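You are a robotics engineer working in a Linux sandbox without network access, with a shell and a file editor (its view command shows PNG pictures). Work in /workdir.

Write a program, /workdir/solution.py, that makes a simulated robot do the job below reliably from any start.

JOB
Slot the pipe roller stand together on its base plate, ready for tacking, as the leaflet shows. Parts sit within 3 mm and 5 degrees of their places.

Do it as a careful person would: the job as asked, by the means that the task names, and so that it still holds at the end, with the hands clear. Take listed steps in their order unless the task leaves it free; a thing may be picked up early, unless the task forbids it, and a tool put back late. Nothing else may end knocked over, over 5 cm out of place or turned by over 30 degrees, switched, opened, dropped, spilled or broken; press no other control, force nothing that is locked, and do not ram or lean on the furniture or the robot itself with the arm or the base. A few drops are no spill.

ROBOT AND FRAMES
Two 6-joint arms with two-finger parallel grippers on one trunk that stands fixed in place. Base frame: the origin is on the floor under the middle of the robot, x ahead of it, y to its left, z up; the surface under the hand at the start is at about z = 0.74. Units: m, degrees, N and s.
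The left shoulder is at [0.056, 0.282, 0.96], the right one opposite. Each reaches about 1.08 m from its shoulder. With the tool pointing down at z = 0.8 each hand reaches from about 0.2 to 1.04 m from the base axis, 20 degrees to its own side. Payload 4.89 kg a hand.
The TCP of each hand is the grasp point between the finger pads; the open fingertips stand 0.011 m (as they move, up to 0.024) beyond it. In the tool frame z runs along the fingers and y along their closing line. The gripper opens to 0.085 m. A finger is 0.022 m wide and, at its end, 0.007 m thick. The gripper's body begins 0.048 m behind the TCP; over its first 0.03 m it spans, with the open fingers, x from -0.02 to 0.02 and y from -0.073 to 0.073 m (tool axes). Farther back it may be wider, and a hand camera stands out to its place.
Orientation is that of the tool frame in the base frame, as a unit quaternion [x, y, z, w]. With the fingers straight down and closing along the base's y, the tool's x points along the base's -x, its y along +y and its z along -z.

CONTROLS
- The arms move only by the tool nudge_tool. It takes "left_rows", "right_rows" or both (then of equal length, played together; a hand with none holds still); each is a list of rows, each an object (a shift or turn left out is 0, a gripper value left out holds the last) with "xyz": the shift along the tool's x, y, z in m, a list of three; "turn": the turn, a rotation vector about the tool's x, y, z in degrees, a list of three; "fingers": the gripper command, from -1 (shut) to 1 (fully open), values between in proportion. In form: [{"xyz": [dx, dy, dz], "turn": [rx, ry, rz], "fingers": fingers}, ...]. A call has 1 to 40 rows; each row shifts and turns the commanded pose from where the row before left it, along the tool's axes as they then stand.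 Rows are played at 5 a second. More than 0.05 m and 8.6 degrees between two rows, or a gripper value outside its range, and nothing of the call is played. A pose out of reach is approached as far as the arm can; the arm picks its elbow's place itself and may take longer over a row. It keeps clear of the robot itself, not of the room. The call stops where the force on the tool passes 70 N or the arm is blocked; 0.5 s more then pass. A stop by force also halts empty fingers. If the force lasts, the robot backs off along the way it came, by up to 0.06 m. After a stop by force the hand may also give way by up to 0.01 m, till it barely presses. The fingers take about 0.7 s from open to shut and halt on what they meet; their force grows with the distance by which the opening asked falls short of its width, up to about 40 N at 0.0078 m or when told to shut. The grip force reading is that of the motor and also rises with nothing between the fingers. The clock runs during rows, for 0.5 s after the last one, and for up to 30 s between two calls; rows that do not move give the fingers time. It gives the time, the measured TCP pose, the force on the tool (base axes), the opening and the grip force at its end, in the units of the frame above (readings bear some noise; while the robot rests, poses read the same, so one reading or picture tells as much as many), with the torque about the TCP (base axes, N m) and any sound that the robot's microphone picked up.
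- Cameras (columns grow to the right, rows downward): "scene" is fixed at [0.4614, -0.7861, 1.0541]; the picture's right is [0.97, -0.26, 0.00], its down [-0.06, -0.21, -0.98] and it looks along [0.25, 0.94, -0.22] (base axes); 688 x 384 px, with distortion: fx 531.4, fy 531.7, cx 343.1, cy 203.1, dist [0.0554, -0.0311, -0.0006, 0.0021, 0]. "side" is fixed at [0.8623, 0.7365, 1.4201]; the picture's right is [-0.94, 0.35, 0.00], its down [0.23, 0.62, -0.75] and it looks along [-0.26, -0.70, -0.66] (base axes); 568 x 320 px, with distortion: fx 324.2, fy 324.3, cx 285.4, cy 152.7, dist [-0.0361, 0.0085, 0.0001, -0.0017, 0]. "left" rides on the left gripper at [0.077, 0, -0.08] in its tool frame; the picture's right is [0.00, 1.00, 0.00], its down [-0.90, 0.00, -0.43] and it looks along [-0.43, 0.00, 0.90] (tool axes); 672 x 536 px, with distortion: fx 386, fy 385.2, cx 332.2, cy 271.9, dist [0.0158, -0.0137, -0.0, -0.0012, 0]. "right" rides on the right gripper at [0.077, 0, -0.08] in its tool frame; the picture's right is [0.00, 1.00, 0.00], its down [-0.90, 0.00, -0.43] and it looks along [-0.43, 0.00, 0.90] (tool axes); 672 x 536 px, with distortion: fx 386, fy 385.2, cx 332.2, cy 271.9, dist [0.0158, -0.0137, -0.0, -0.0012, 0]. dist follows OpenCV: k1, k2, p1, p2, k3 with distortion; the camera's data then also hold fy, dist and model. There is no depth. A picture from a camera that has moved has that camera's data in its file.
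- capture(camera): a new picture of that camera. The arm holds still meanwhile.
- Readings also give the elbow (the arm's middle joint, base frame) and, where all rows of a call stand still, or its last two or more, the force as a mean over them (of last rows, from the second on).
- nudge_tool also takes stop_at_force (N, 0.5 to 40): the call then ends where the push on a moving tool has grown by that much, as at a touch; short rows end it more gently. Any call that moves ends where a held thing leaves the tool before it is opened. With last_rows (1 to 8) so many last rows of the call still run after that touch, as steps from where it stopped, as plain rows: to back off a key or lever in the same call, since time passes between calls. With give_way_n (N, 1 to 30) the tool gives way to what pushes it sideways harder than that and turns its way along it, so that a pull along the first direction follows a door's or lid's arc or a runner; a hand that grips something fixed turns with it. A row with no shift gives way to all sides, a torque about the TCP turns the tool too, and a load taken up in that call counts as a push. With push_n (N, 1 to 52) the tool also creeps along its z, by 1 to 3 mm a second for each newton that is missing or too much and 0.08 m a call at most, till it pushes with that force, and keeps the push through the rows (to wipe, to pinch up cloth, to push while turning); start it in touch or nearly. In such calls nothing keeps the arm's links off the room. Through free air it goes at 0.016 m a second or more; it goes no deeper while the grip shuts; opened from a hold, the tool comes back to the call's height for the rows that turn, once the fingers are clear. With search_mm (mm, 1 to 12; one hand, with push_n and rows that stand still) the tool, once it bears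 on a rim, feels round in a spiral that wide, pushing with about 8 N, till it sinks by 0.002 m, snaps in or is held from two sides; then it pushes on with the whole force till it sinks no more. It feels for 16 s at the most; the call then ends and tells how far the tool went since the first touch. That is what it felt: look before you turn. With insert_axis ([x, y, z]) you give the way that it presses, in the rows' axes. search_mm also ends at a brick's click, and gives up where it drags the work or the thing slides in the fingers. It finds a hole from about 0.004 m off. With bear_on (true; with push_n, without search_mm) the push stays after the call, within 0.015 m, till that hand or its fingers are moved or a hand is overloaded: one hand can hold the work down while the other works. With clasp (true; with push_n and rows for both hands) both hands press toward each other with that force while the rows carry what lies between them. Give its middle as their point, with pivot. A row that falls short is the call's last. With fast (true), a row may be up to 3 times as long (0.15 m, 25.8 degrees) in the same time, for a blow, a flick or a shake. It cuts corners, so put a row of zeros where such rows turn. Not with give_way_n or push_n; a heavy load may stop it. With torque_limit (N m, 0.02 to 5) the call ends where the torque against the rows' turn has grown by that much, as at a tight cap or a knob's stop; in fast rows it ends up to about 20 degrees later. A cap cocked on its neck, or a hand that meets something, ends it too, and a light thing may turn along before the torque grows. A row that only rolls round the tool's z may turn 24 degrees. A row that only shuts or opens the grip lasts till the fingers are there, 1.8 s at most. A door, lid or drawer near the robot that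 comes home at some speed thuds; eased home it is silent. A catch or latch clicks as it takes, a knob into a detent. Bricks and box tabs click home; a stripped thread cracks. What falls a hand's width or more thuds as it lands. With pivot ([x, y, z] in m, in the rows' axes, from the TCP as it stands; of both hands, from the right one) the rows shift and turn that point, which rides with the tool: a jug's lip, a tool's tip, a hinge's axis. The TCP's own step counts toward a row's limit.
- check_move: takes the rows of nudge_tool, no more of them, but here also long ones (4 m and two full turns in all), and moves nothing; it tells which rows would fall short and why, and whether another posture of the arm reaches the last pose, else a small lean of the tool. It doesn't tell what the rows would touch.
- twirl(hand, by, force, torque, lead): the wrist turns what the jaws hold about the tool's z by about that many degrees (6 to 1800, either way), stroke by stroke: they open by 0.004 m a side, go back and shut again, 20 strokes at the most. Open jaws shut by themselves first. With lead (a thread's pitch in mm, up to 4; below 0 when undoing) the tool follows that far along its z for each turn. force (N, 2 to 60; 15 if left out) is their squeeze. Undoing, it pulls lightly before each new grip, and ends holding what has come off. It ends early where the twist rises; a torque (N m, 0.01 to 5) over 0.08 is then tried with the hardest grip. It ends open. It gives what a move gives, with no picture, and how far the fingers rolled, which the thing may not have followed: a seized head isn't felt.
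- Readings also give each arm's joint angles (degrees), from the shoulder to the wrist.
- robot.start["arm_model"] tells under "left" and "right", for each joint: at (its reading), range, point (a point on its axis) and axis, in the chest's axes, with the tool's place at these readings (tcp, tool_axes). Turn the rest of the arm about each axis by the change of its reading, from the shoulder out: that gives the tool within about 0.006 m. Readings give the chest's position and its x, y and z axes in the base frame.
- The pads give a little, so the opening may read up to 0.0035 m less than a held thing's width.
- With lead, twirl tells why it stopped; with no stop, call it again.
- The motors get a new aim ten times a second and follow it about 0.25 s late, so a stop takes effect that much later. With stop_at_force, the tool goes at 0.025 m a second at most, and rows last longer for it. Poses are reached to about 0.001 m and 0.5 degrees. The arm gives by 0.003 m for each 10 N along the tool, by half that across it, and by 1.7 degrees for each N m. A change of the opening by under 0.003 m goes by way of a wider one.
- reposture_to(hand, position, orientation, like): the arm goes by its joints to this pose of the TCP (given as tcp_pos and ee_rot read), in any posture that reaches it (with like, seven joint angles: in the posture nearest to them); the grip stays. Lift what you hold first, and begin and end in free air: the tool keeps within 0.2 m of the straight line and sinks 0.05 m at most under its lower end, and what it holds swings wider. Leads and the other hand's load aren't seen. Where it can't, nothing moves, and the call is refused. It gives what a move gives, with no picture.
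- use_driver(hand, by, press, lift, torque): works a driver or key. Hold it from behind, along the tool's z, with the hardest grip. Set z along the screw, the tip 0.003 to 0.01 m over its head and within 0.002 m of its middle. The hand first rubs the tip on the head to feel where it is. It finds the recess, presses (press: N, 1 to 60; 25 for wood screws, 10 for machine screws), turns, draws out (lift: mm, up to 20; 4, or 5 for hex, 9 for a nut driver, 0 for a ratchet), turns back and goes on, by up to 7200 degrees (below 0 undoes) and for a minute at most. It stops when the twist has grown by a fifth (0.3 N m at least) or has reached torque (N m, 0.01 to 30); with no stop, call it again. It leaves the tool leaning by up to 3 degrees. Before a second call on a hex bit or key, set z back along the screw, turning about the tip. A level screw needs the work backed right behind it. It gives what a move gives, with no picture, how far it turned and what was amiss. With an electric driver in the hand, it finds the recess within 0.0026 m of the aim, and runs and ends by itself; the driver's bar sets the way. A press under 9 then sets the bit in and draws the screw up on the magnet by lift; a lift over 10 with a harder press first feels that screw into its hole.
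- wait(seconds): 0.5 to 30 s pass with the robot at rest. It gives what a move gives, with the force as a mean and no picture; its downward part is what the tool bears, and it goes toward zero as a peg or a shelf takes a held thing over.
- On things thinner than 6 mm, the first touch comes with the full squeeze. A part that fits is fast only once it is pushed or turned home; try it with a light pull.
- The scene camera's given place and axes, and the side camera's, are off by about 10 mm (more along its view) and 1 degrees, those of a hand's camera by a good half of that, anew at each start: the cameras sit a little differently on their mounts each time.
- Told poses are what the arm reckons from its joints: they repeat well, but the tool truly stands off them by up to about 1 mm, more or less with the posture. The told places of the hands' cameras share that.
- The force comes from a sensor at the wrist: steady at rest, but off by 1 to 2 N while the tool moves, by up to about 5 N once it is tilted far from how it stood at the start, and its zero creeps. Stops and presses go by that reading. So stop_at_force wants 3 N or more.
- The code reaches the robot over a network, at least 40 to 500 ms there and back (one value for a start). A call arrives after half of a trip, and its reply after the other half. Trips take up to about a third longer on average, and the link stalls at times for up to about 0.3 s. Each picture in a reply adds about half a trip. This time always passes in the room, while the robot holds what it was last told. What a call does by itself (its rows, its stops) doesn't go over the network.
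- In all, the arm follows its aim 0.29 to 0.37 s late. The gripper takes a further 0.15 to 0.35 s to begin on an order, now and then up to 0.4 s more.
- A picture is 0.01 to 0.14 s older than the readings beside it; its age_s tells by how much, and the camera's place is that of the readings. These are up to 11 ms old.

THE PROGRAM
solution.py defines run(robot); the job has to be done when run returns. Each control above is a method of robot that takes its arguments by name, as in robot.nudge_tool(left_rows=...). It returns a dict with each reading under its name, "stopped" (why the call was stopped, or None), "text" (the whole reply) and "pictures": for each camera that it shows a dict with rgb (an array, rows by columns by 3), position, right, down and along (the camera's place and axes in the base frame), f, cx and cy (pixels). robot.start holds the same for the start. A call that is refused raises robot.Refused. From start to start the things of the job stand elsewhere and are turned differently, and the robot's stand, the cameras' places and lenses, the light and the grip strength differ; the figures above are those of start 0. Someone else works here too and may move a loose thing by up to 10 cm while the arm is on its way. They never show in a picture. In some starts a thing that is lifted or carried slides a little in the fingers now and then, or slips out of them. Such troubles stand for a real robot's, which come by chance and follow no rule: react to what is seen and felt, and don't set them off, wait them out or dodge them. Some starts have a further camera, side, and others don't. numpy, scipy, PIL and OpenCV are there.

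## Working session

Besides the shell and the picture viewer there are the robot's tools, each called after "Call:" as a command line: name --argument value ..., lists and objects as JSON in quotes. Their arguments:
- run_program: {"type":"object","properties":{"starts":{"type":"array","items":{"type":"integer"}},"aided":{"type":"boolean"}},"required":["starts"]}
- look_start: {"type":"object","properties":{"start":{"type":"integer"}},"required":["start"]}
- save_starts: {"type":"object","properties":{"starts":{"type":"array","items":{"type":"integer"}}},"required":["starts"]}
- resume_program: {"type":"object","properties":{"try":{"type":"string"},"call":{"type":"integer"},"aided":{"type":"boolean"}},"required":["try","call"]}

Start 0 reads:
t: 0.0
left_tcp_pos: [0.5594, 0.2719, 0.9947]
left_ee_rot: [0.0, 1.0, 0.0, 0.0]
left_force: [0.0, 0.0, 0.0]
left_torque: [0.0, 0.0, 0.0]
left_gripper_width: 0.0853
left_grasp_force: 0.2
left_joint angles: [1.6, 5.4, 0.0, 106.6, 112.0, 90.0, 1.6]
left_elbow: [0.099, 0.4121, 1.383]
right_tcp_pos: [0.5243, -0.1979, 1.0615]
right_ee_rot: [0.0, 1.0, 0.001, 0.0]
right_force: [0.0, 0.0, 0.0]
right_torque: [0.0, 0.0, 0.0]
right_gripper_width: 0.0853
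right_grasp_force: 0.1
right_joint angles: [10.4, 1.8, 0.0, 100.2, 102.0, 89.9, 10.4]
right_elbow: [0.0718, -0.4111, 1.3852]
chest position: [-0.0, -0.0001, 0.9601]
chest axes: [[1.0, 0.0, 0.0], [0.0, 1.0, 0.0], [0.0, 0.0, 1.0]]
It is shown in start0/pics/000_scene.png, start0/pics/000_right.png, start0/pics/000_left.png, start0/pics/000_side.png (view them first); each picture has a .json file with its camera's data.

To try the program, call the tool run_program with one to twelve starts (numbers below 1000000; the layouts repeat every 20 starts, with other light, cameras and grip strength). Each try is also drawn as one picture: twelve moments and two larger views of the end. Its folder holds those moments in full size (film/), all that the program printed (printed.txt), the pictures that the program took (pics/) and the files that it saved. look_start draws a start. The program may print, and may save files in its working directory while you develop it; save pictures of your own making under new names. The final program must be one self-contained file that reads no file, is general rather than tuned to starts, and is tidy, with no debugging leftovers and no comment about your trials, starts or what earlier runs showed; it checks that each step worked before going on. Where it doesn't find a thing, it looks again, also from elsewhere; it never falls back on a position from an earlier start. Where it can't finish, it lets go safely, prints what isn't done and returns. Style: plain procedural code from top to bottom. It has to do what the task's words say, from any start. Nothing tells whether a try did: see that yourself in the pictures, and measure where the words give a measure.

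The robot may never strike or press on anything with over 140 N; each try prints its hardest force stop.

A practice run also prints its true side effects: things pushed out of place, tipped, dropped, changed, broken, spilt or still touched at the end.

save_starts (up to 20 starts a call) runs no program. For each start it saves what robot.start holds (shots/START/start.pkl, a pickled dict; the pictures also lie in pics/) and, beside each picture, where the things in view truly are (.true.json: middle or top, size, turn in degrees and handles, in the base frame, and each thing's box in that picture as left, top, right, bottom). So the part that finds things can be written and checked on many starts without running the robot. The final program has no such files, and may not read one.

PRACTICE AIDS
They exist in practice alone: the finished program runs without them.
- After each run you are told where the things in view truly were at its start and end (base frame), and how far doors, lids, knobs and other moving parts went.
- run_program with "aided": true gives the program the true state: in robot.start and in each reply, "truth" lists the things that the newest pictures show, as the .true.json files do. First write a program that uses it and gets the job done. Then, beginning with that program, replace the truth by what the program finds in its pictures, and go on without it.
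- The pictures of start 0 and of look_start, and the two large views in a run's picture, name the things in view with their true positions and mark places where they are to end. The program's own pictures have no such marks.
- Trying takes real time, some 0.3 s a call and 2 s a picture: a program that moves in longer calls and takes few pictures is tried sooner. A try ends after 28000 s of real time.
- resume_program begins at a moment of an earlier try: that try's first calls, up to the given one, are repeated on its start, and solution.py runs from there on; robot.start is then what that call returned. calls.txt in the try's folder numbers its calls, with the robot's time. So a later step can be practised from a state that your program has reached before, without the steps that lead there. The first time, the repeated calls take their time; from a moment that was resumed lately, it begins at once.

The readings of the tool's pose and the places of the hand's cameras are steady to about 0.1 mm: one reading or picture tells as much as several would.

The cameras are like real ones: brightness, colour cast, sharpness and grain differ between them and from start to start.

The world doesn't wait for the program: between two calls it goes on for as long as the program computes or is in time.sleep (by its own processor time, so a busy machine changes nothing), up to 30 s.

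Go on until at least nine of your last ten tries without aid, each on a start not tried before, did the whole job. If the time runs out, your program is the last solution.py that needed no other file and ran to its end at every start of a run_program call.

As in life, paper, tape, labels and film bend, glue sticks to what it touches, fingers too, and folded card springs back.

```bash
cd /workdir; ls -laR . | head -50; cat start0/pics/*.json; nproc; free -g; python3 -V
```

```text
.:
total 16
drwxr-xr-x  4 agent agent 4096 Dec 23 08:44 .
drwxr-xr-x 22 root  root  4096 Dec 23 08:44 ..
drwxr-xr-x  2 agent agent 4096 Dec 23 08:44 pics
drwxr-xr-x  3 agent agent 4096 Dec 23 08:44 start0

./pics:
total 8
drwxr-xr-x 2 agent agent 4096 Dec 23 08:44 .
drwxr-xr-x 4 agent agent 4096 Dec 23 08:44 ..

./start0:
total 12
drwxr-xr-x 3 agent agent 4096 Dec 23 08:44 .
drwxr-xr-x 4 agent agent 4096 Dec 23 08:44 ..
drwxr-xr-x 2 agent agent 4096 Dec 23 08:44 pics

./start0/pics:
total 1524
drwxr-xr-x 2 agent agent   4096 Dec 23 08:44 .
drwxr-xr-x 3 agent agent   4096 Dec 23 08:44 ..
-rw-r--r-- 1 agent agent    274 Jan  1  1970 000_left.json
-rw-r--r-- 1 agent agent 454558 Jan  1  1970 000_left.png
-rw-r--r-- 1 agent agent    274 Jan  1  1970 000_right.json
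-rw-r--r-- 1 agent agent 468192 Jan  1  1970 000_right.png
-rw-r--r-- 1 agent agent    277 Jan  1  1970 000_scene.json
-rw-r--r-- 1 agent agent 352470 Jan  1  1970 000_scene.png
-rw-r--r-- 1 agent agent    277 Jan  1  1970 000_side.json
-rw-r--r-- 1 agent agent 252121 Jan  1  1970 000_side.png
{"position": [0.4822, 0.2715, 1.0751], "right": [-0.0002, 1.0, -0.0002], "down": [0.9024, 0.0004, 0.4311], "along": [0.4311, -0.0001, -0.9024], "f": 386.0, "cx": 332.2, "cy": 271.9, "fy": 385.2, "dist": [0.0158, -0.0137, -0.0, -0.0012, 0], "model": "radial", "age_s": 0.029}{"position": [0.4475, -0.1987, 1.1415], "right": [-0.0003, 1.0, 0.0012], "down": [0.9027, -0.0003, 0.4304], "along": [0.4304, 0.0013, -0.9027], "f": 386.0, "cx": 332.2, "cy": 271.9, "fy": 385.2, "dist": [0.0158, -0.0137, -0.0, -0.0012, 0], "model": "radial", "age_s": 0.054}{"position": [0.4614, -0.7861, 1.0541], "right": [0.9656, -0.2601, 0.0], "down": [-0.0564, -0.2096, -0.9762], "along": [0.2539, 0.9426, -0.217], "f": 531.4, "cx": 343.1, "cy": 203.1, "fy": 531.7, "dist": [0.0554, -0.0311, -0.0006, 0.0021, 0], "model": "radial", "age_s": 0.085}{"position": [0.8623, 0.7365, 1.4201], "right": [-0.9361, 0.3518, 0.0], "down": [0.2334, 0.6209, -0.7484], "along": [-0.2633, -0.7005, -0.6633], "f": 324.2, "cx": 285.4, "cy": 152.7, "fy": 324.3, "dist": [-0.0361, 0.0085, 0.0001, -0.0017, 0], "model": "radial", "age_s": 0.118}2
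               total        used        free      shared  buff/cache   available
Mem:               3           0           3           0           0           3
Swap:              0           0           0
Python 3.13.15
```

View /workdir/start0/pics/000_scene.png

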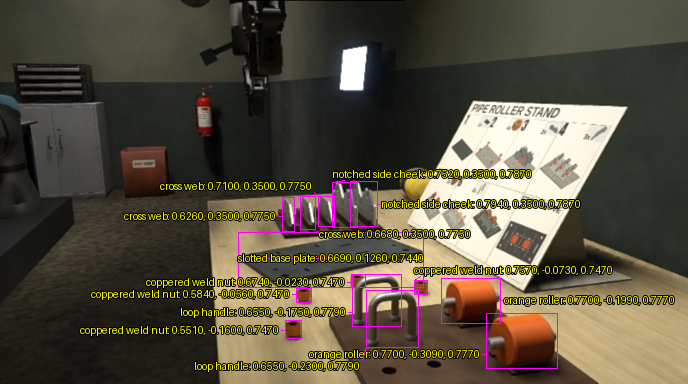

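View /workdir/start0/pics/000_right.png

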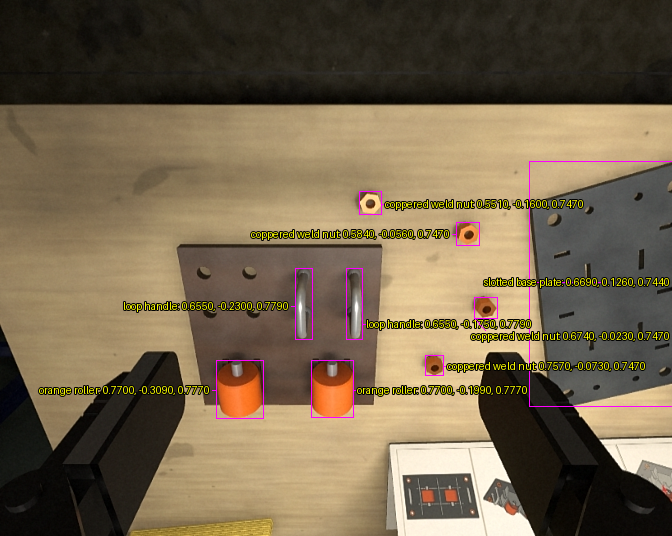

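View /workdir/start0/pics/000_left.png

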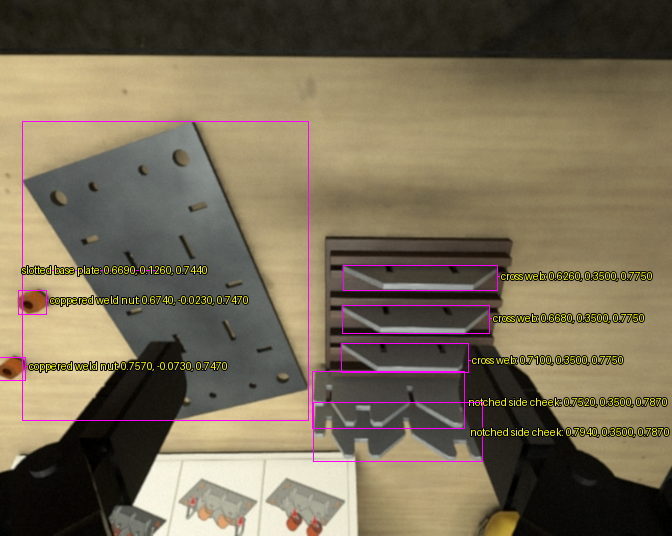

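View /workdir/start0/pics/000_side.png

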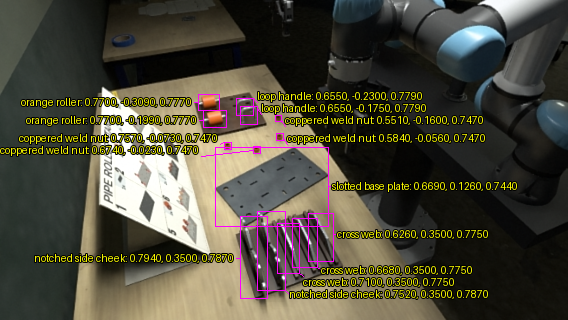

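Call:
save_starts --starts '[0,1,2,3,4,5,6,7,8,9,10,11,12,13,14,15,16,17,18,19]'

```text
shots/0: start.pkl, pics/000_scene.true.json, pics/000_right.true.json, pics/000_left.true.json, pics/000_side.true.json
shots/1: start.pkl, pics/000_scene.true.json, pics/000_right.true.json, pics/000_left.true.json, pics/000_side.true.json
shots/2: start.pkl, pics/000_scene.true.json, pics/000_right.true.json, pics/000_left.true.json, pics/000_side.true.json
shots/3: start.pkl, pics/000_scene.true.json, pics/000_right.true.json, pics/000_left.true.json, pics/000_side.true.json
shots/4: start.pkl, pics/000_scene.true.json, pics/000_right.true.json, pics/000_left.true.json, pics/000_side.true.json
shots/5: start.pkl, pics/000_scene.true.json, pics/000_right.true.json, pics/000_left.true.json, pics/000_side.true.json
shots/6: start.pkl, pics/000_scene.true.json, pics/000_right.true.json, pics/000_left.true.json, pics/000_side.true.json
shots/7: start.pkl, pics/000_scene.true.json, pics/000_right.true.json, pics/000_left.true.json, pics/000_side.true.json
shots/8: start.pkl, pics/000_scene.true.json, pics/000_right.true.json, pics/000_left.true.json, pics/000_side.true.json
shots/9: start.pkl, pics/000_scene.true.json, pics/000_right.true.json, pics/000_left.true.json, pics/000_side.true.json
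shots/10: start.pkl, pics/000_scene.true.json, pics/000_right.true.json, pics/000_left.true.json, pics/000_side.true.json
shots/11: start.pkl, pics/000_scene.true.json, pics/000_right.true.json, pics/000_left.true.json, pics/000_side.true.json
shots/12: start.pkl, pics/000_scene.true.json, pics/000_right.true.json, pics/000_left.true.json, pics/000_side.true.json
shots/13: start.pkl, pics/000_scene.true.json, pics/000_right.true.json, pics/000_left.true.json, pics/000_side.true.json
shots/14: start.pkl, pics/000_scene.true.json, pics/000_right.true.json, pics/000_left.true.json, pics/000_side.true.json
shots/15: start.pkl, pics/000_scene.true.json, pics/000_right.true.json, pics/000_left.true.json, pics/000_side.true.json
shots/16: start.pkl, pics/000_scene.true.json, pics/000_right.true.json, pics/000_left.true.json, pics/000_side.true.json
shots/17: start.pkl, pics/000_scene.true.json, pics/000_right.true.json, pics/000_left.true.json, pics/000_side.true.json
shots/18: start.pkl, pics/000_scene.true.json, pics/000_right.true.json, pics/000_left.true.json, pics/000_side.true.json
shots/19: start.pkl, pics/000_scene.true.json, pics/000_right.true.json, pics/000_left.true.json, pics/000_side.true.json
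```

```bash
cd /workdir; ls shots/0 shots/0/pics; cat shots/0/pics/000_side.true.json; echo; python3 -c "
import pickle
d=pickle.load(open('shots/0/start.pkl','rb'))
for k,v in d.items():
    if k=='pictures':
        for c,p in v.items(): print(c,{a:(b if a!='rgb' else b.shape) for a,b in p.items()})
    else: print(k,repr(v))
"; pip list 2>/dev/null
```

```text
shots/0:
pics
start.pkl

shots/0/pics:
000_left.json
000_left.png
000_left.true.json
000_right.json
000_right.png
000_right.true.json
000_scene.json
000_scene.png
000_scene.true.json
000_side.json
000_side.png
000_side.true.json
{"time_s": 0.0, "things": [{"name": "slotted base plate", "centre": [0.669, 0.126, 0.744], "size": [0.29, 0.16, 0.008], "yaw": 17.0, "tilt": 0, "foot_top_z": [0.74, 0.748], "box": [215, 147, 328, 226]}, {"name": "cross web", "centre": [0.626, 0.35, 0.775], "size": [0.136, 0.005, 0.051], "yaw": -90.0, "tilt": 0, "foot_top_z": [0.75, 0.801], "box": [308, 213, 333, 261]}, {"name": "cross web", "centre": [0.668, 0.35, 0.775], "size": [0.136, 0.005, 0.051], "yaw": -90.0, "tilt": 0, "foot_top_z": [0.75, 0.801], "box": [292, 218, 317, 267]}, {"name": "cross web", "centre": [0.71, 0.35, 0.775], "size": [0.136, 0.005, 0.051], "yaw": -90.0, "tilt": 0, "foot_top_z": [0.75, 0.801], "box": [277, 223, 299, 273]}, {"name": "notched side cheek", "centre": [0.752, 0.35, 0.787], "size": [0.19, 0.005, 0.075], "yaw": -90.0, "tilt": 0, "foot_top_z": [0.75, 0.825], "box": [257, 211, 285, 290]}, {"name": "notched side cheek", "centre": [0.794, 0.35, 0.787], "size": [0.19, 0.005, 0.075], "yaw": -90.0, "tilt": 0, "foot_top_z": [0.75, 0.825], "box": [240, 216, 267, 298]}, {"name": "orange roller", "centre": [0.77, -0.199, 0.777], "size": [0.05, 0.05, 0.076], "yaw": -90.0, "tilt": 90, "foot_top_z": [0.751, 0.803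], "box": [203, 110, 226, 127]}, {"name": "loop handle", "centre": [0.655, -0.175, 0.779], "size": [0.015, 0.063, 0.069], "yaw": -90.0, "tilt": 0, "foot_top_z": [0.745, 0.814], "box": [240, 106, 257, 124]}, {"name": "orange roller", "centre": [0.77, -0.309, 0.777], "size": [0.05, 0.05, 0.076], "yaw": -90.0, "tilt": 90, "foot_top_z": [0.751, 0.803], "box": [198, 94, 219, 110]}, {"name": "loop handle", "centre": [0.655, -0.23, 0.779], "size": [0.015, 0.063, 0.069], "yaw": -90.0, "tilt": 0, "foot_top_z": [0.745, 0.814], "box": [236, 98, 253, 115]}, {"name": "coppered weld nut", "centre": [0.757, -0.073, 0.747], "size": [0.019, 0.022, 0.015], "yaw": -86.0, "tilt": 0, "foot_top_z": [0.74, 0.755], "box": [224, 142, 231, 149]}, {"name": "coppered weld nut", "centre": [0.674, -0.023, 0.747], "size": [0.019, 0.022, 0.015], "yaw": -108.0, "tilt": 0, "foot_top_z": [0.74, 0.755], "box": [253, 146, 260, 153]}, {"name": "coppered weld nut", "centre": [0.584, -0.056, 0.747], "size": [0.019, 0.022, 0.015], "yaw": 146.0, "tilt": 0, "foot_top_z": [0.74, 0.755], "box": [276, 133, 283, 140]}, {"name": "coppered weld nut", "centre": [0.551, -0.16, 0.747], "size": [0.019, 0.022, 0.015], "yaw": -69.0, "tilt": 0, "foot_top_z": [0.74, 0.755], "box": [275, 115, 281, 121]}]}
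stopped None
text 't: 0.0\nleft_tcp_pos: [0.5594, 0.2719, 0.9947]\nleft_ee_rot: [0.0, 1.0, 0.0, 0.0]\nleft_force: [0.0, 0.0, 0.0]\nleft_torque: [0.0, 0.0, 0.0]\nleft_gripper_width: 0.0853\nleft_grasp_force: 0.2\nleft_joint angles: [1.6, 5.4, 0.0, 106.6, 112.0, 90.0, 1.6]\nleft_elbow: [0.099, 0.4121, 1.383]\nright_tcp_pos: [0.5243, -0.1979, 1.0615]\nright_ee_rot: [0.0, 1.0, 0.001, 0.0]\nright_force: [0.0, 0.0, 0.0]\nright_torque: [0.0, 0.0, 0.0]\nright_gripper_width: 0.0853\nright_grasp_force: 0.1\nright_joint angles: [10.4, 1.8, 0.0, 100.2, 102.0, 89.9, 10.4]\nright_elbow: [0.0718, -0.4111, 1.3852]\nchest position: [-0.0, -0.0001, 0.9601]\nchest axes: [[1.0, 0.0, 0.0], [0.0, 1.0, 0.0], [0.0, 0.0, 1.0]]'
t 0.0
left_tcp_pos [0.5594, 0.2719, 0.9947]
left_ee_rot [0.0, 1.0, 0.0, 0.0]
left_force [0.0, 0.0, 0.0]
left_torque [0.0, 0.0, 0.0]
left_gripper_width 0.0853
left_grasp_force 0.2
left_joint angles [1.6, 5.4, 0.0, 106.6, 112.0, 90.0, 1.6]
left_elbow [0.099, 0.4121, 1.383]
right_tcp_pos [0.5243, -0.1979, 1.0615]
right_ee_rot [0.0, 1.0, 0.001, 0.0]
right_force [0.0, 0.0, 0.0]
right_torque [0.0, 0.0, 0.0]
right_gripper_width 0.0853
right_grasp_force 0.1
right_joint angles [10.4, 1.8, 0.0, 100.2, 102.0, 89.9, 10.4]
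right_elbow [0.0718, -0.4111, 1.3852]
chest position [-0.0, -0.0001, 0.9601]
chest axes [[1.0, 0.0, 0.0], [0.0, 1.0, 0.0], [0.0, 0.0, 1.0]]
scene {'position': array([ 0.4614, -0.7861,  1.0541]), 'right': array([ 0.9656, -0.2601,  0.    ]), 'down': array([-0.0564, -0.2096, -0.9762]), 'along': array([ 0.2539,  0.9426, -0.217 ]), 'f': 531.4, 'cx': 343.1, 'cy': 203.1, 'fy': 531.7, 'dist': array([ 0.0554, -0.0311, -0.0006,  0.0021,  0.    ]), 'model': 'radial', 'age_s': 0.085, 'rgb': (384, 688, 3)}
right {'position': array([ 0.4475, -0.1987,  1.1415]), 'right': array([-3.0e-04,  1.0e+00,  1.2e-03]), 'down': array([ 9.027e-01, -3.000e-04,  4.304e-01]), 'along': array([ 0.4304,  0.0013, -0.9027]), 'f': 386.0, 'cx': 332.2, 'cy': 271.9, 'fy': 385.2, 'dist': array([ 0.0158, -0.0137, -0.    , -0.0012,  0.    ]), 'model': 'radial', 'age_s': 0.054, 'rgb': (536, 672, 3)}
left {'position': array([0.4822, 0.2715, 1.0751]), 'right': array([-2.e-04,  1.e+00, -2.e-04]), 'down': array([9.024e-01, 4.000e-04, 4.311e-01]), 'along': array([ 4.311e-01, -1.000e-04, -9.024e-01]), 'f': 386.0, 'cx': 332.2, 'cy': 271.9, 'fy': 385.2, 'dist': array([ 0.0158, -0.0137, -0.    , -0.0012,  0.    ]), 'model': 'radial', 'age_s': 0.029, 'rgb': (536, 672, 3)}
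side {'position': array([0.8623, 0.7365, 1.4201]), 'right': array([-0.9361,  0.3518,  0.    ]), 'down': array([ 0.2334,  0.6209, -0.7484]), 'along': array([-0.2633, -0.7005, -0.6633]), 'f': 324.2, 'cx': 285.4, 'cy': 152.7, 'fy': 324.3, 'dist': array([-0.0361,  0.0085,  0.0001, -0.0017,  0.    ]), 'model': 'radial', 'age_s': 0.118, 'rgb': (320, 568, 3)}
arm_model {'left': {'at': [1.62, 5.35, 0.0, 106.59, 111.99, 89.99, 1.64], 'range': [[-170.0, 170.0], [-95.0, 112.0], [0.0, 0.0], [2.0, 164.0], [-66.0, 273.0], [-170.0, 170.0], [-175.0, 175.0]], 'point': [[0.06, 0.42, 0.0], [0.0561, 0.2821, 0.0], [0.0561, 0.2821, 0.0], [0.0994, 0.4119, 0.4231], [0.4629, 0.4016, 0.2767], [0.4593, 0.2747, 0.2767], [0.5593, 0.2719, 0.1767]], 'axis': [[0.0, 0.0, -1.0], [0.0282, 0.9996, 0.0], [0.0, 0.0, 0.0], [0.0282, 0.9996, 0.0], [-0.0282, -0.9996, 0.0], [0.9996, -0.0282, 0.0007], [-0.0007, 0.0001, 1.0]], 'slides': [False, False, False, False, False, False, False], 'tcp': [0.5594, 0.2718, 0.0347], 'tool_axes': [[-1.0, -0.0004, -0.0007], [-0.0004, 1.0, -0.0001], [0.0007, -0.0001, -1.0]]}, 'right': {'at': [10.45, 1.79, 0.0, 100.16, 101.95, 89.95, 10.43], 'range': [[-170.0, 170.0], [-95.0, 112.0], [0.0, 0.0], [2.0, 164.0], [-66.0, 273.0], [-170.0, 170.0], [-175.0, 175.0]], 'point': [[0.06, -0.42, 0.0], [0.035, -0.2843, 0.0], [0.035, -0.2843, 0.0], [0.0718, -0.4107, 0.4248], [0.4489, -0.3412, 0.3436], [0.4259, -0.2163, 0.3436], [0.5242, -0.198, 0.2436]], 'axis': [[0.0, 0.0, 1.0], [-0.1814, 0.9834, 0.0], [0.0, 0.0, 0.0], [-0.1814, 0.9834, 0.0], [0.1814, -0.9834, 0.0], [-0.9834, -0.1814, 0.0], [-0.0002, 0.0009, -1.0]], 'slides': [False, False, False, False, False, False, False], 'tcp': [0.5242, -0.1979, 0.1016], 'tool_axes': [[-1.0, -0.0003, 0.0002], [-0.0003, 1.0, 0.0009], [-0.0002, 0.0009, -1.0]]}}
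```

```bash
cd /workdir; python3 -c "
import json,pickle
for s in range(20):
    d=pickle.load(open(f'shots/{s}/start.pkl','rb'))
    print('---',s,list(d['pictures']),d['left_tcp_pos'],d['right_tcp_pos'],d['chest position'],d['chest axes'][0], d['left_ee_rot'])
    seen={}
    for c in d['pictures']:
        for t in json.load(open(f'shots/{s}/pics/000_{c}.true.json'))['things']:
            seen[(t['name'],tuple(t['centre']))]=t
    for k in sorted(seen):
        t=seen[k]; print('  ',t['name'],t['centre'],t['size'],t['yaw'],t['tilt'],t['foot_top_z'], {a:b for a,b in t.items() if a not in('name','centre','size','yaw','tilt','foot_top_z','box')} or '')
" > layouts.txt; head -150 layouts.txt; python3 -c "import numpy,scipy,cv2,PIL;print(numpy.__version__,scipy.__version__,cv2.__version__)"; python3 -c "import matplotlib"
```

```text
--- 0 ['scene', 'right', 'left', 'side'] [0.5594, 0.2719, 0.9947] [0.5243, -0.1979, 1.0615] [-0.0, -0.0001, 0.9601] [1.0, 0.0, 0.0] [0.0, 1.0, 0.0, 0.0]
   coppered weld nut [0.551, -0.16, 0.747] [0.019, 0.022, 0.015] -69.0 0 [0.74, 0.755] 
   coppered weld nut [0.584, -0.056, 0.747] [0.019, 0.022, 0.015] 146.0 0 [0.74, 0.755] 
   coppered weld nut [0.674, -0.023, 0.747] [0.019, 0.022, 0.015] -108.0 0 [0.74, 0.755] 
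   coppered weld nut [0.757, -0.073, 0.747] [0.019, 0.022, 0.015] -86.0 0 [0.74, 0.755] 
   cross web [0.626, 0.35, 0.775] [0.136, 0.005, 0.051] -90.0 0 [0.75, 0.801] 
   cross web [0.668, 0.35, 0.775] [0.136, 0.005, 0.051] -90.0 0 [0.75, 0.801] 
   cross web [0.71, 0.35, 0.775] [0.136, 0.005, 0.051] -90.0 0 [0.75, 0.801] 
   loop handle [0.655, -0.23, 0.779] [0.015, 0.063, 0.069] -90.0 0 [0.745, 0.814] 
   loop handle [0.655, -0.175, 0.779] [0.015, 0.063, 0.069] -90.0 0 [0.745, 0.814] 
   notched side cheek [0.752, 0.35, 0.787] [0.19, 0.005, 0.075] -90.0 0 [0.75, 0.825] 
   notched side cheek [0.794, 0.35, 0.787] [0.19, 0.005, 0.075] -90.0 0 [0.75, 0.825] 
   orange roller [0.77, -0.309, 0.777] [0.05, 0.05, 0.076] -90.0 90 [0.751, 0.803] 
   orange roller [0.77, -0.199, 0.777] [0.05, 0.05, 0.076] -90.0 90 [0.751, 0.803] 
   slotted base plate [0.669, 0.126, 0.744] [0.29, 0.16, 0.008] 17.0 0 [0.74, 0.748] 
--- 1 ['scene', 'right', 'left', 'side'] [0.589, 0.2583, 1.0675] [0.5822, -0.2394, 1.0828] [-0.0001, -0.0001, 0.9602] [1.0, 0.0, 0.0] [0.001, 1.0, 0.001, -0.001]
   coppered weld nut [0.653, -0.373, 0.747] [0.019, 0.022, 0.015] -37.0 0 [0.74, 0.755] 
   coppered weld nut [0.825, -0.449, 0.747] [0.019, 0.022, 0.015] 171.0 0 [0.74, 0.755] 
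   coppered weld nut [0.911, -0.378, 0.747] [0.019, 0.022, 0.015] -150.0 0 [0.74, 0.755] 
   coppered weld nut [0.932, -0.091, 0.747] [0.019, 0.022, 0.015] -68.0 0 [0.74, 0.755] 
   cross web [0.726, 0.35, 0.775] [0.136, 0.005, 0.051] -90.0 0 [0.75, 0.801] 
   cross web [0.768, 0.35, 0.775] [0.136, 0.005, 0.051] -90.0 0 [0.75, 0.801] 
   cross web [0.81, 0.35, 0.775] [0.136, 0.005, 0.051] -90.0 0 [0.75, 0.801] 
   loop handle [0.755, -0.23, 0.779] [0.015, 0.063, 0.069] -90.0 0 [0.745, 0.814] 
   loop handle [0.755, -0.175, 0.779] [0.015, 0.063, 0.069] -90.0 0 [0.745, 0.814] 
   notched side cheek [0.852, 0.35, 0.787] [0.19, 0.005, 0.075] -90.0 0 [0.75, 0.825] 
   notched side cheek [0.894, 0.35, 0.787] [0.19, 0.005, 0.075] -90.0 0 [0.75, 0.825] 
   orange roller [0.87, -0.309, 0.777] [0.05, 0.05, 0.076] -90.0 90 [0.751, 0.803] 
   orange roller [0.87, -0.199, 0.777] [0.05, 0.05, 0.076] -90.0 90 [0.751, 0.803] 
   slotted base plate [0.804, 0.062, 0.744] [0.29, 0.16, 0.008] 20.0 0 [0.74, 0.748] 
--- 2 ['scene', 'right', 'left', 'side'] [0.5444, 0.2711, 1.0465] [0.5389, -0.1526, 1.055] [-0.0001, -0.0, 0.9599] [1.0, 0.0, 0.0] [0.0, 1.0, 0.0, 0.0]
   coppered weld nut [0.61, -0.284, 0.747] [0.019, 0.022, 0.015] -132.0 0 [0.74, 0.755] 
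   coppered weld nut [0.759, -0.051, 0.755] [0.019, 0.022, 0.015] -33.0 0 [0.748, 0.763] 
   coppered weld nut [0.809, 0.04, 0.755] [0.019, 0.022, 0.015] -14.0 0 [0.748, 0.763] 
   coppered weld nut [0.938, -0.135, 0.747] [0.019, 0.022, 0.015] -83.0 0 [0.74, 0.755] 
   cross web [0.676, 0.4, 0.775] [0.136, 0.005, 0.051] -90.0 0 [0.75, 0.801] 
   cross web [0.718, 0.4, 0.775] [0.136, 0.005, 0.051] -90.0 0 [0.75, 0.801] 
   cross web [0.76, 0.4, 0.775] [0.136, 0.005, 0.051] -90.0 0 [0.75, 0.801] 
   loop handle [0.705, -0.18, 0.779] [0.015, 0.063, 0.069] -90.0 0 [0.745, 0.814] 
   loop handle [0.705, -0.125, 0.779] [0.015, 0.063, 0.069] -90.0 0 [0.745, 0.814] 
   notched side cheek [0.802, 0.4, 0.787] [0.19, 0.005, 0.075] -90.0 0 [0.75, 0.825] 
   notched side cheek [0.844, 0.4, 0.787] [0.19, 0.005, 0.075] -90.0 0 [0.75, 0.825] 
   orange roller [0.82, -0.259, 0.777] [0.05, 0.05, 0.076] -90.0 90 [0.751, 0.803] 
   orange roller [0.82, -0.149, 0.777] [0.05, 0.05, 0.076] -90.0 90 [0.751, 0.803] 
   slotted base plate [0.779, 0.103, 0.744] [0.29, 0.16, 0.008] -71.0 0 [0.74, 0.748] 
--- 3 ['scene', 'right', 'left', 'side'] [0.6019, 0.1973, 1.0166] [0.5888, -0.3006, 1.0086] [-0.0, -0.0, 0.9598] [1.0, 0.0004, 0.0] [0.0, 1.0, 0.0, 0.0]
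   coppered weld nut [0.556, -0.268, 0.747] [0.019, 0.022, 0.015] 131.0 0 [0.74, 0.755] 
   coppered weld nut [0.812, -0.446, 0.747] [0.019, 0.022, 0.015] 138.0 0 [0.74, 0.755] 
   coppered weld nut [0.83, -0.127, 0.747] [0.019, 0.022, 0.015] -31.0 0 [0.74, 0.755] 
   coppered weld nut [0.898, -0.28, 0.747] [0.019, 0.022, 0.015] -153.0 0 [0.74, 0.755] 
   cross web [0.676, 0.35, 0.775] [0.136, 0.005, 0.051] -90.0 0 [0.75, 0.801] 
   cross web [0.718, 0.35, 0.775] [0.136, 0.005, 0.051] -90.0 0 [0.75, 0.801] 
   cross web [0.76, 0.35, 0.775] [0.136, 0.005, 0.051] -90.0 0 [0.75, 0.801] 
   loop handle [0.705, -0.23, 0.779] [0.015, 0.063, 0.069] -90.0 0 [0.745, 0.814] 
   loop handle [0.705, -0.175, 0.779] [0.015, 0.063, 0.069] -90.0 0 [0.745, 0.814] 
   notched side cheek [0.802, 0.35, 0.787] [0.19, 0.005, 0.075] -90.0 0 [0.75, 0.825] 
   notched side cheek [0.844, 0.35, 0.787] [0.19, 0.005, 0.075] -90.0 0 [0.75, 0.825] 
   orange roller [0.82, -0.309, 0.777] [0.05, 0.05, 0.076] -90.0 90 [0.751, 0.803] 
   orange roller [0.82, -0.199, 0.777] [0.05, 0.05, 0.076] -90.0 90 [0.751, 0.803] 
   slotted base plate [0.701, 0.067, 0.744] [0.29, 0.16, 0.008] -98.0 0 [0.74, 0.748] 
--- 4 ['scene', 'right', 'left', 'side'] [0.5526, 0.0947, 1.0232] [0.5446, -0.3068, 1.0164] [0.0001, 0.0001, 0.96] [1.0, 0.0004, 0.0] [-0.002, 1.0, -0.001, 0.0]
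   coppered weld nut [0.502, -0.328, 0.747] [0.019, 0.022, 0.015] 0.0 0 [0.74, 0.755] 
   coppered weld nut [0.521, -0.119, 0.747] [0.019, 0.022, 0.015] 122.0 0 [0.74, 0.755] 
   coppered weld nut [0.557, -0.481, 0.747] [0.019, 0.022, 0.015] 18.0 0 [0.74, 0.755] 
   coppered weld nut [0.853, -0.479, 0.747] [0.019, 0.022, 0.015] -47.0 0 [0.74, 0.755] 
   cross web [0.626, 0.3, 0.775] [0.136, 0.005, 0.051] -90.0 0 [0.75, 0.801] 
   cross web [0.668, 0.3, 0.775] [0.136, 0.005, 0.051] -90.0 0 [0.75, 0.801] 
   cross web [0.71, 0.3, 0.775] [0.136, 0.005, 0.051] -90.0 0 [0.75, 0.801] 
   loop handle [0.655, -0.28, 0.779] [0.015, 0.063, 0.069] -90.0 0 [0.745, 0.814] 
   loop handle [0.655, -0.225, 0.779] [0.015, 0.063, 0.069] -90.0 0 [0.745, 0.814] 
   notched side cheek [0.752, 0.3, 0.787] [0.19, 0.005, 0.075] -90.0 0 [0.75, 0.825] 
   notched side cheek [0.794, 0.3, 0.787] [0.19, 0.005, 0.075] -90.0 0 [0.75, 0.825] 
   orange roller [0.77, -0.359, 0.777] [0.05, 0.05, 0.076] -90.0 90 [0.751, 0.803] 
   orange roller [0.77, -0.249, 0.777] [0.05, 0.05, 0.076] -90.0 90 [0.751, 0.803] 
   slotted base plate [0.657, 0.009, 0.744] [0.29, 0.16, 0.008] 90.0 0 [0.74, 0.748] 
--- 5 ['scene', 'right', 'left', 'side'] [0.6185, 0.1748, 1.0128] [0.6545, -0.4624, 0.989] [-0.0001, 0.0001, 0.9599] [1.0, 0.0004, 0.0] [-0.001, 1.0, 0.0, 0.0]
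   coppered weld nut [0.772, 0.019, 0.755] [0.019, 0.022, 0.015] 52.0 0 [0.748, 0.763] 
   coppered weld nut [0.773, -0.498, 0.747] [0.019, 0.022, 0.015] 164.0 0 [0.74, 0.755] 
   coppered weld nut [0.857, -0.157, 0.747] [0.019, 0.022, 0.015] 66.0 0 [0.74, 0.755] 
   coppered weld nut [0.887, -0.323, 0.747] [0.019, 0.022, 0.015] 112.0 0 [0.74, 0.755] 
   cross web [0.676, 0.3, 0.775] [0.136, 0.005, 0.051] -90.0 0 [0.75, 0.801] 
   cross web [0.718, 0.3, 0.775] [0.136, 0.005, 0.051] -90.0 0 [0.75, 0.801] 
   cross web [0.76, 0.3, 0.775] [0.136, 0.005, 0.051] -90.0 0 [0.75, 0.801] 
   loop handle [0.705, -0.28, 0.779] [0.015, 0.063, 0.069] -90.0 0 [0.745, 0.814] 
   loop handle [0.705, -0.225, 0.779] [0.015, 0.063, 0.069] -90.0 0 [0.745, 0.814] 
   notched side cheek [0.802, 0.3, 0.787] [0.19, 0.005, 0.075] -90.0 0 [0.75, 0.825] 
   notched side cheek [0.844, 0.3, 0.787] [0.19, 0.005, 0.075] -90.0 0 [0.75, 0.825] 
   orange roller [0.82, -0.359, 0.777] [0.05, 0.05, 0.076] -90.0 90 [0.751, 0.803] 
   orange roller [0.82, -0.249, 0.777] [0.05, 0.05, 0.076] -90.0 90 [0.751, 0.803] 
   slotted base plate [0.789, 0.028, 0.744] [0.29, 0.16, 0.008] -88.0 0 [0.74, 0.748] 
--- 6 ['scene', 'right', 'left', 'side'] [0.6209, 0.284, 0.9929] [0.5173, -0.2164, 1.0802] [0.0002, -0.0, 0.9601] [1.0, 0.0, 0.0] [0.0, 1.0, 0.0, 0.0]
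   coppered weld nut [0.419, 0.131, 0.747] [0.019, 0.022, 0.015] -106.0 0 [0.74, 0.755] 
   coppered weld nut [0.46, -0.234, 0.747] [0.019, 0.022, 0.015] 10.0 0 [0.74, 0.755] 
   coppered weld nut [0.549, -0.359, 0.747] [0.019, 0.022, 0.015] -138.0 0 [0.74, 0.755] 
   coppered weld nut [0.715, -0.005, 0.747] [0.019, 0.022, 0.015] -6.0 0 [0.74, 0.755] 
   cross web [0.526, 0.45, 0.775] [0.136, 0.005, 0.051] -90.0 0 [0.75, 0.801] 
   cross web [0.568, 0.45, 0.775] [0.136, 0.005, 0.051] -90.0 0 [0.75, 0.801] 
   cross web [0.61, 0.45, 0.775] [0.136, 0.005, 0.051] -90.0 0 [0.75, 0.801] 
   loop handle [0.555, -0.13, 0.779] [0.015, 0.063, 0.069] -90.0 0 [0.745, 0.814] 
   loop handle [0.555, -0.075, 0.779] [0.015, 0.063, 0.069] -90.0 0 [0.745, 0.814] 
   notched side cheek [0.652, 0.45, 0.787] [0.19, 0.005, 0.075] -90.0 0 [0.75, 0.825] 
   notched side cheek [0.694, 0.45, 0.787] [0.19, 0.005, 0.075] -90.0 0 [0.75, 0.825] 
   orange roller [0.67, -0.209, 0.777] [0.05, 0.05, 0.076] -90.0 90 [0.751, 0.803] 
   orange roller [0.67, -0.099, 0.777] [0.05, 0.05, 0.076] -90.0 90 [0.751, 0.803] 
   roller stand leaflet [0.916, 0.139, 0.873] [0.42, 0.193, 0.265] -103.0 0 [0.74, 1.005] 
   slotted base plate [0.611, 0.175, 0.744] [0.29, 0.16, 0.008] -87.0 0 [0.74, 0.748] 
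--- 7 ['scene', 'right', 'left', 'side'] [0.6883, 0.1942, 1.0019] [0.6982, -0.3097, 0.9823] [0.0, 0.0, 0.9598] [1.0, 0.0004, 0.0] [-0.001, 1.0, 0.0, 0.0]
   coppered weld nut [0.635, -0.066, 0.747] [0.019, 0.022, 0.015] -107.0 0 [0.74, 0.755] 
   coppered weld nut [0.638, -0.131, 0.747] [0.019, 0.022, 0.015] -158.0 0 [0.74, 0.755] 
   coppered weld nut [0.682, -0.06, 0.747] [0.019, 0.022, 0.015] 17.0 0 [0.74, 0.755] 
   coppered weld nut [0.849, -0.141, 0.747] [0.019, 0.022, 0.015] -7.0 0 [0.74, 0.755] 
   cross web [0.576, 0.3, 0.775] [0.136, 0.005, 0.051] -90.0 0 [0.75, 0.801] 
   cross web [0.618, 0.3, 0.775] [0.136, 0.005, 0.051] -90.0 0 [0.75, 0.801] 
   cross web [0.66, 0.3, 0.775] [0.136, 0.005, 0.051] -90.0 0 [0.75, 0.801] 
   folding rule [1.04, -0.46, 0.757] [0.235, 0.017, 0.034] -82.0 0 [0.74, 0.774] 
   loop handle [0.605, -0.28, 0.779] [0.015, 0.063, 0.069] -90.0 0 [0.745, 0.814] 
   loop handle [0.605, -0.225, 0.779] [0.015, 0.063, 0.069] -90.0 0 [0.745, 0.814] 
   notched side cheek [0.702, 0.3, 0.787] [0.19, 0.005, 0.075] -90.0 0 [0.75, 0.825] 
   notched side cheek [0.744, 0.3, 0.787] [0.19, 0.005, 0.075] -90.0 0 [0.75, 0.825] 
   orange roller [0.72, -0.359, 0.777] [0.05, 0.05, 0.076] -90.0 90 [0.751, 0.803] 
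   orange roller [0.72, -0.249, 0.777] [0.05, 0.05, 0.076] -90.0 90 [0.751, 0.803] 
   roller stand leaflet [0.995, 0.004, 0.873] [0.42, 0.193, 0.265] -86.0 0 [0.74, 1.005] 
   slotted base plate [0.605, 0.059, 0.744] [0.29, 0.16, 0.008] 3.0 0 [0.74, 0.748] 
--- 8 ['scene', 'right', 'left', 'side'] [0.5664, 0.2903, 1.0591] [0.5372, -0.1583, 1.0434] [-0.0001, 0.0, 0.96] [1.0, 0.0, 0.0] [0.0, 1.0, 0.0, 0.0]
   coppered weld nut [0.652, 0.046, 0.747] [0.019, 0.022, 0.015] 48.0 0 [0.74, 0.755] 
   coppered weld nut [0.744, 0.045, 0.747] [0.019, 0.022, 0.015] -154.0 0 [0.74, 0.755] 
   coppered weld nut [0.759, -0.293, 0.747] [0.019, 0.022, 0.015] 98.0 0 [0.74, 0.755] 
   coppered weld nut [0.905, -0.1, 0.747] [0.019, 0.022, 0.015] -92.0 0 [0.74, 0.755] 
   cross web [0.626, 0.45, 0.775] [0.136, 0.005, 0.051] -90.0 0 [0.75, 0.801] 
   cross web [0.668, 0.45, 0.775] [0.136, 0.005, 0.051] -90.0 0 [0.75, 0.801] 
   cross web [0.71, 0.45, 0.775] [0.136, 0.005, 0.051] -90.0 0 [0.75, 0.801] 
   loop handle [0.655, -0.13, 0.779] [0.015, 0.063, 0.069] -90.0 0 [0.745, 0.814] 
   loop handle [0.655, -0.075, 0.779] [0.015, 0.063, 0.069] -90.0 0 [0.745, 0.814] 
   notched side cheek [0.752, 0.45, 0.787] [0.19, 0.005, 0.075] -90.0 0 [0.75, 0.825] 
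   notched side cheek [0.794, 0.45, 0.787] [0.19, 0.005, 0.075] -90.0 0 [0.75, 0.825] 
   orange roller [0.77, -0.209, 0.777] [0.05, 0.05, 0.076] -90.0 90 [0.751, 0.803] 
   orange roller [0.77, -0.099, 0.777] [0.05, 0.05, 0.076] -90.0 90 [0.751, 0.803] 
   slotted base plate [0.669, 0.178, 0.744] [0.29, 0.16, 0.008] -179.0 0 [0.74, 0.748] 
--- 9 ['scene', 'right', 'left', 'side'] [0.6796, 0.1965, 1.0281] [0.6913, -0.3542, 1.0321] [-0.0001, -0.0002, 0.96] [1.0, 0.0004, 0.0] [0.001, 1.0, -0.001, -0.001]
   coppered weld nut [0.766, -0.091, 0.755] [0.019, 0.022, 0.015] 155.0 0 [0.748, 0.763] 
   coppered weld nut [0.787, 0.036, 0.755] [0.019, 0.022, 0.015] -37.0 0 [0.748, 0.763] 
   coppered weld nut [0.82, -0.476, 0.747] [0.019, 0.022, 0.015] -33.0 0 [0.74, 0.755] 
   coppered weld nut [0.952, -0.294, 0.747] [0.019, 0.022, 0.015] -172.0 0 [0.74, 0.755] 
   cross web [0.626, 0.3, 0.775] [0.136, 0.005, 0.051] -90.0 0 [0.75, 0.801] 
   cross web [0.668, 0.3, 0.775] [0.136, 0.005, 0.051] -90.0 0 [0.75, 0.801] 
   cross web [0.71, 0.3, 0.775] [0.136, 0.005, 0.051] -90.0 0 [0.75, 0.801] 
   loop handle [0.655, -0.28, 0.779] [0.015, 0.063, 0.069] -90.0 0 [0.745, 0.814] 
   loop handle [0.655, -0.225, 0.779] [0.015, 0.063, 0.069] -90.0 0 [0.745, 0.814] 
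   notched side cheek [0.752, 0.3, 0.787] [0.19, 0.005, 0.075] -90.0 0 [0.75, 0.825] 
   notched side cheek [0.794, 0.3, 0.787] [0.19, 0.005, 0.075] -90.0 0 [0.75, 0.825] 
2.3.5 1.16.1 4.12.0Traceback (most recent call last):
  File "<string>", line 1, in <module>
    import matplotlib
ModuleNotFoundError: No module named 'matplotlib'
```

```bash
cd /workdir; python3 -c "
import cv2,numpy as np
for c in ['scene','left','right']:
  for part in range(2):
    ims=[cv2.imread(f'shots/{s}/pics/000_{c}.png') for s in range(part*10,part*10+10)]
    print([i.shape for i in ims])
    ims=[cv2.resize(i,(480,270) if c=='scene' else (450,360)) for i in ims]+[np.zeros_like(cv2.resize(ims[0],(480,270) if c=='scene' else (450,360)))]*2
    cv2.imwrite(f'/tmp/m_{c}{part}.png',np.vstack([np.hstack(ims[r*4:r*4+4]) for r in range(3)]))
"
```

```text
[(384, 688, 3), (384, 688, 3), (384, 688, 3), (384, 688, 3), (384, 688, 3), (384, 688, 3), (384, 688, 3), (384, 688, 3), (384, 688, 3), (384, 688, 3)]
[(384, 688, 3), (384, 688, 3), (384, 688, 3), (384, 688, 3), (384, 688, 3), (384, 688, 3), (384, 688, 3), (384, 688, 3), (384, 688, 3), (384, 688, 3)]
[(536, 672, 3), (536, 672, 3), (536, 672, 3), (536, 672, 3), (536, 672, 3), (536, 672, 3), (536, 672, 3), (536, 672, 3), (536, 672, 3), (536, 672, 3)]
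[(536, 672, 3), (536, 672, 3), (536, 672, 3), (536, 672, 3), (536, 672, 3), (536, 672, 3), (536, 672, 3), (536, 672, 3), (536, 672, 3), (536, 672, 3)]
[(536, 672, 3), (536, 672, 3), (536, 672, 3), (536, 672, 3), (536, 672, 3), (536, 672, 3), (536, 672, 3), (536, 672, 3), (536, 672, 3), (536, 672, 3)]
[(536, 672, 3), (536, 672, 3), (536, 672, 3), (536, 672, 3), (536, 672, 3), (536, 672, 3), (536, 672, 3), (536, 672, 3), (536, 672, 3), (536, 672, 3)]
```

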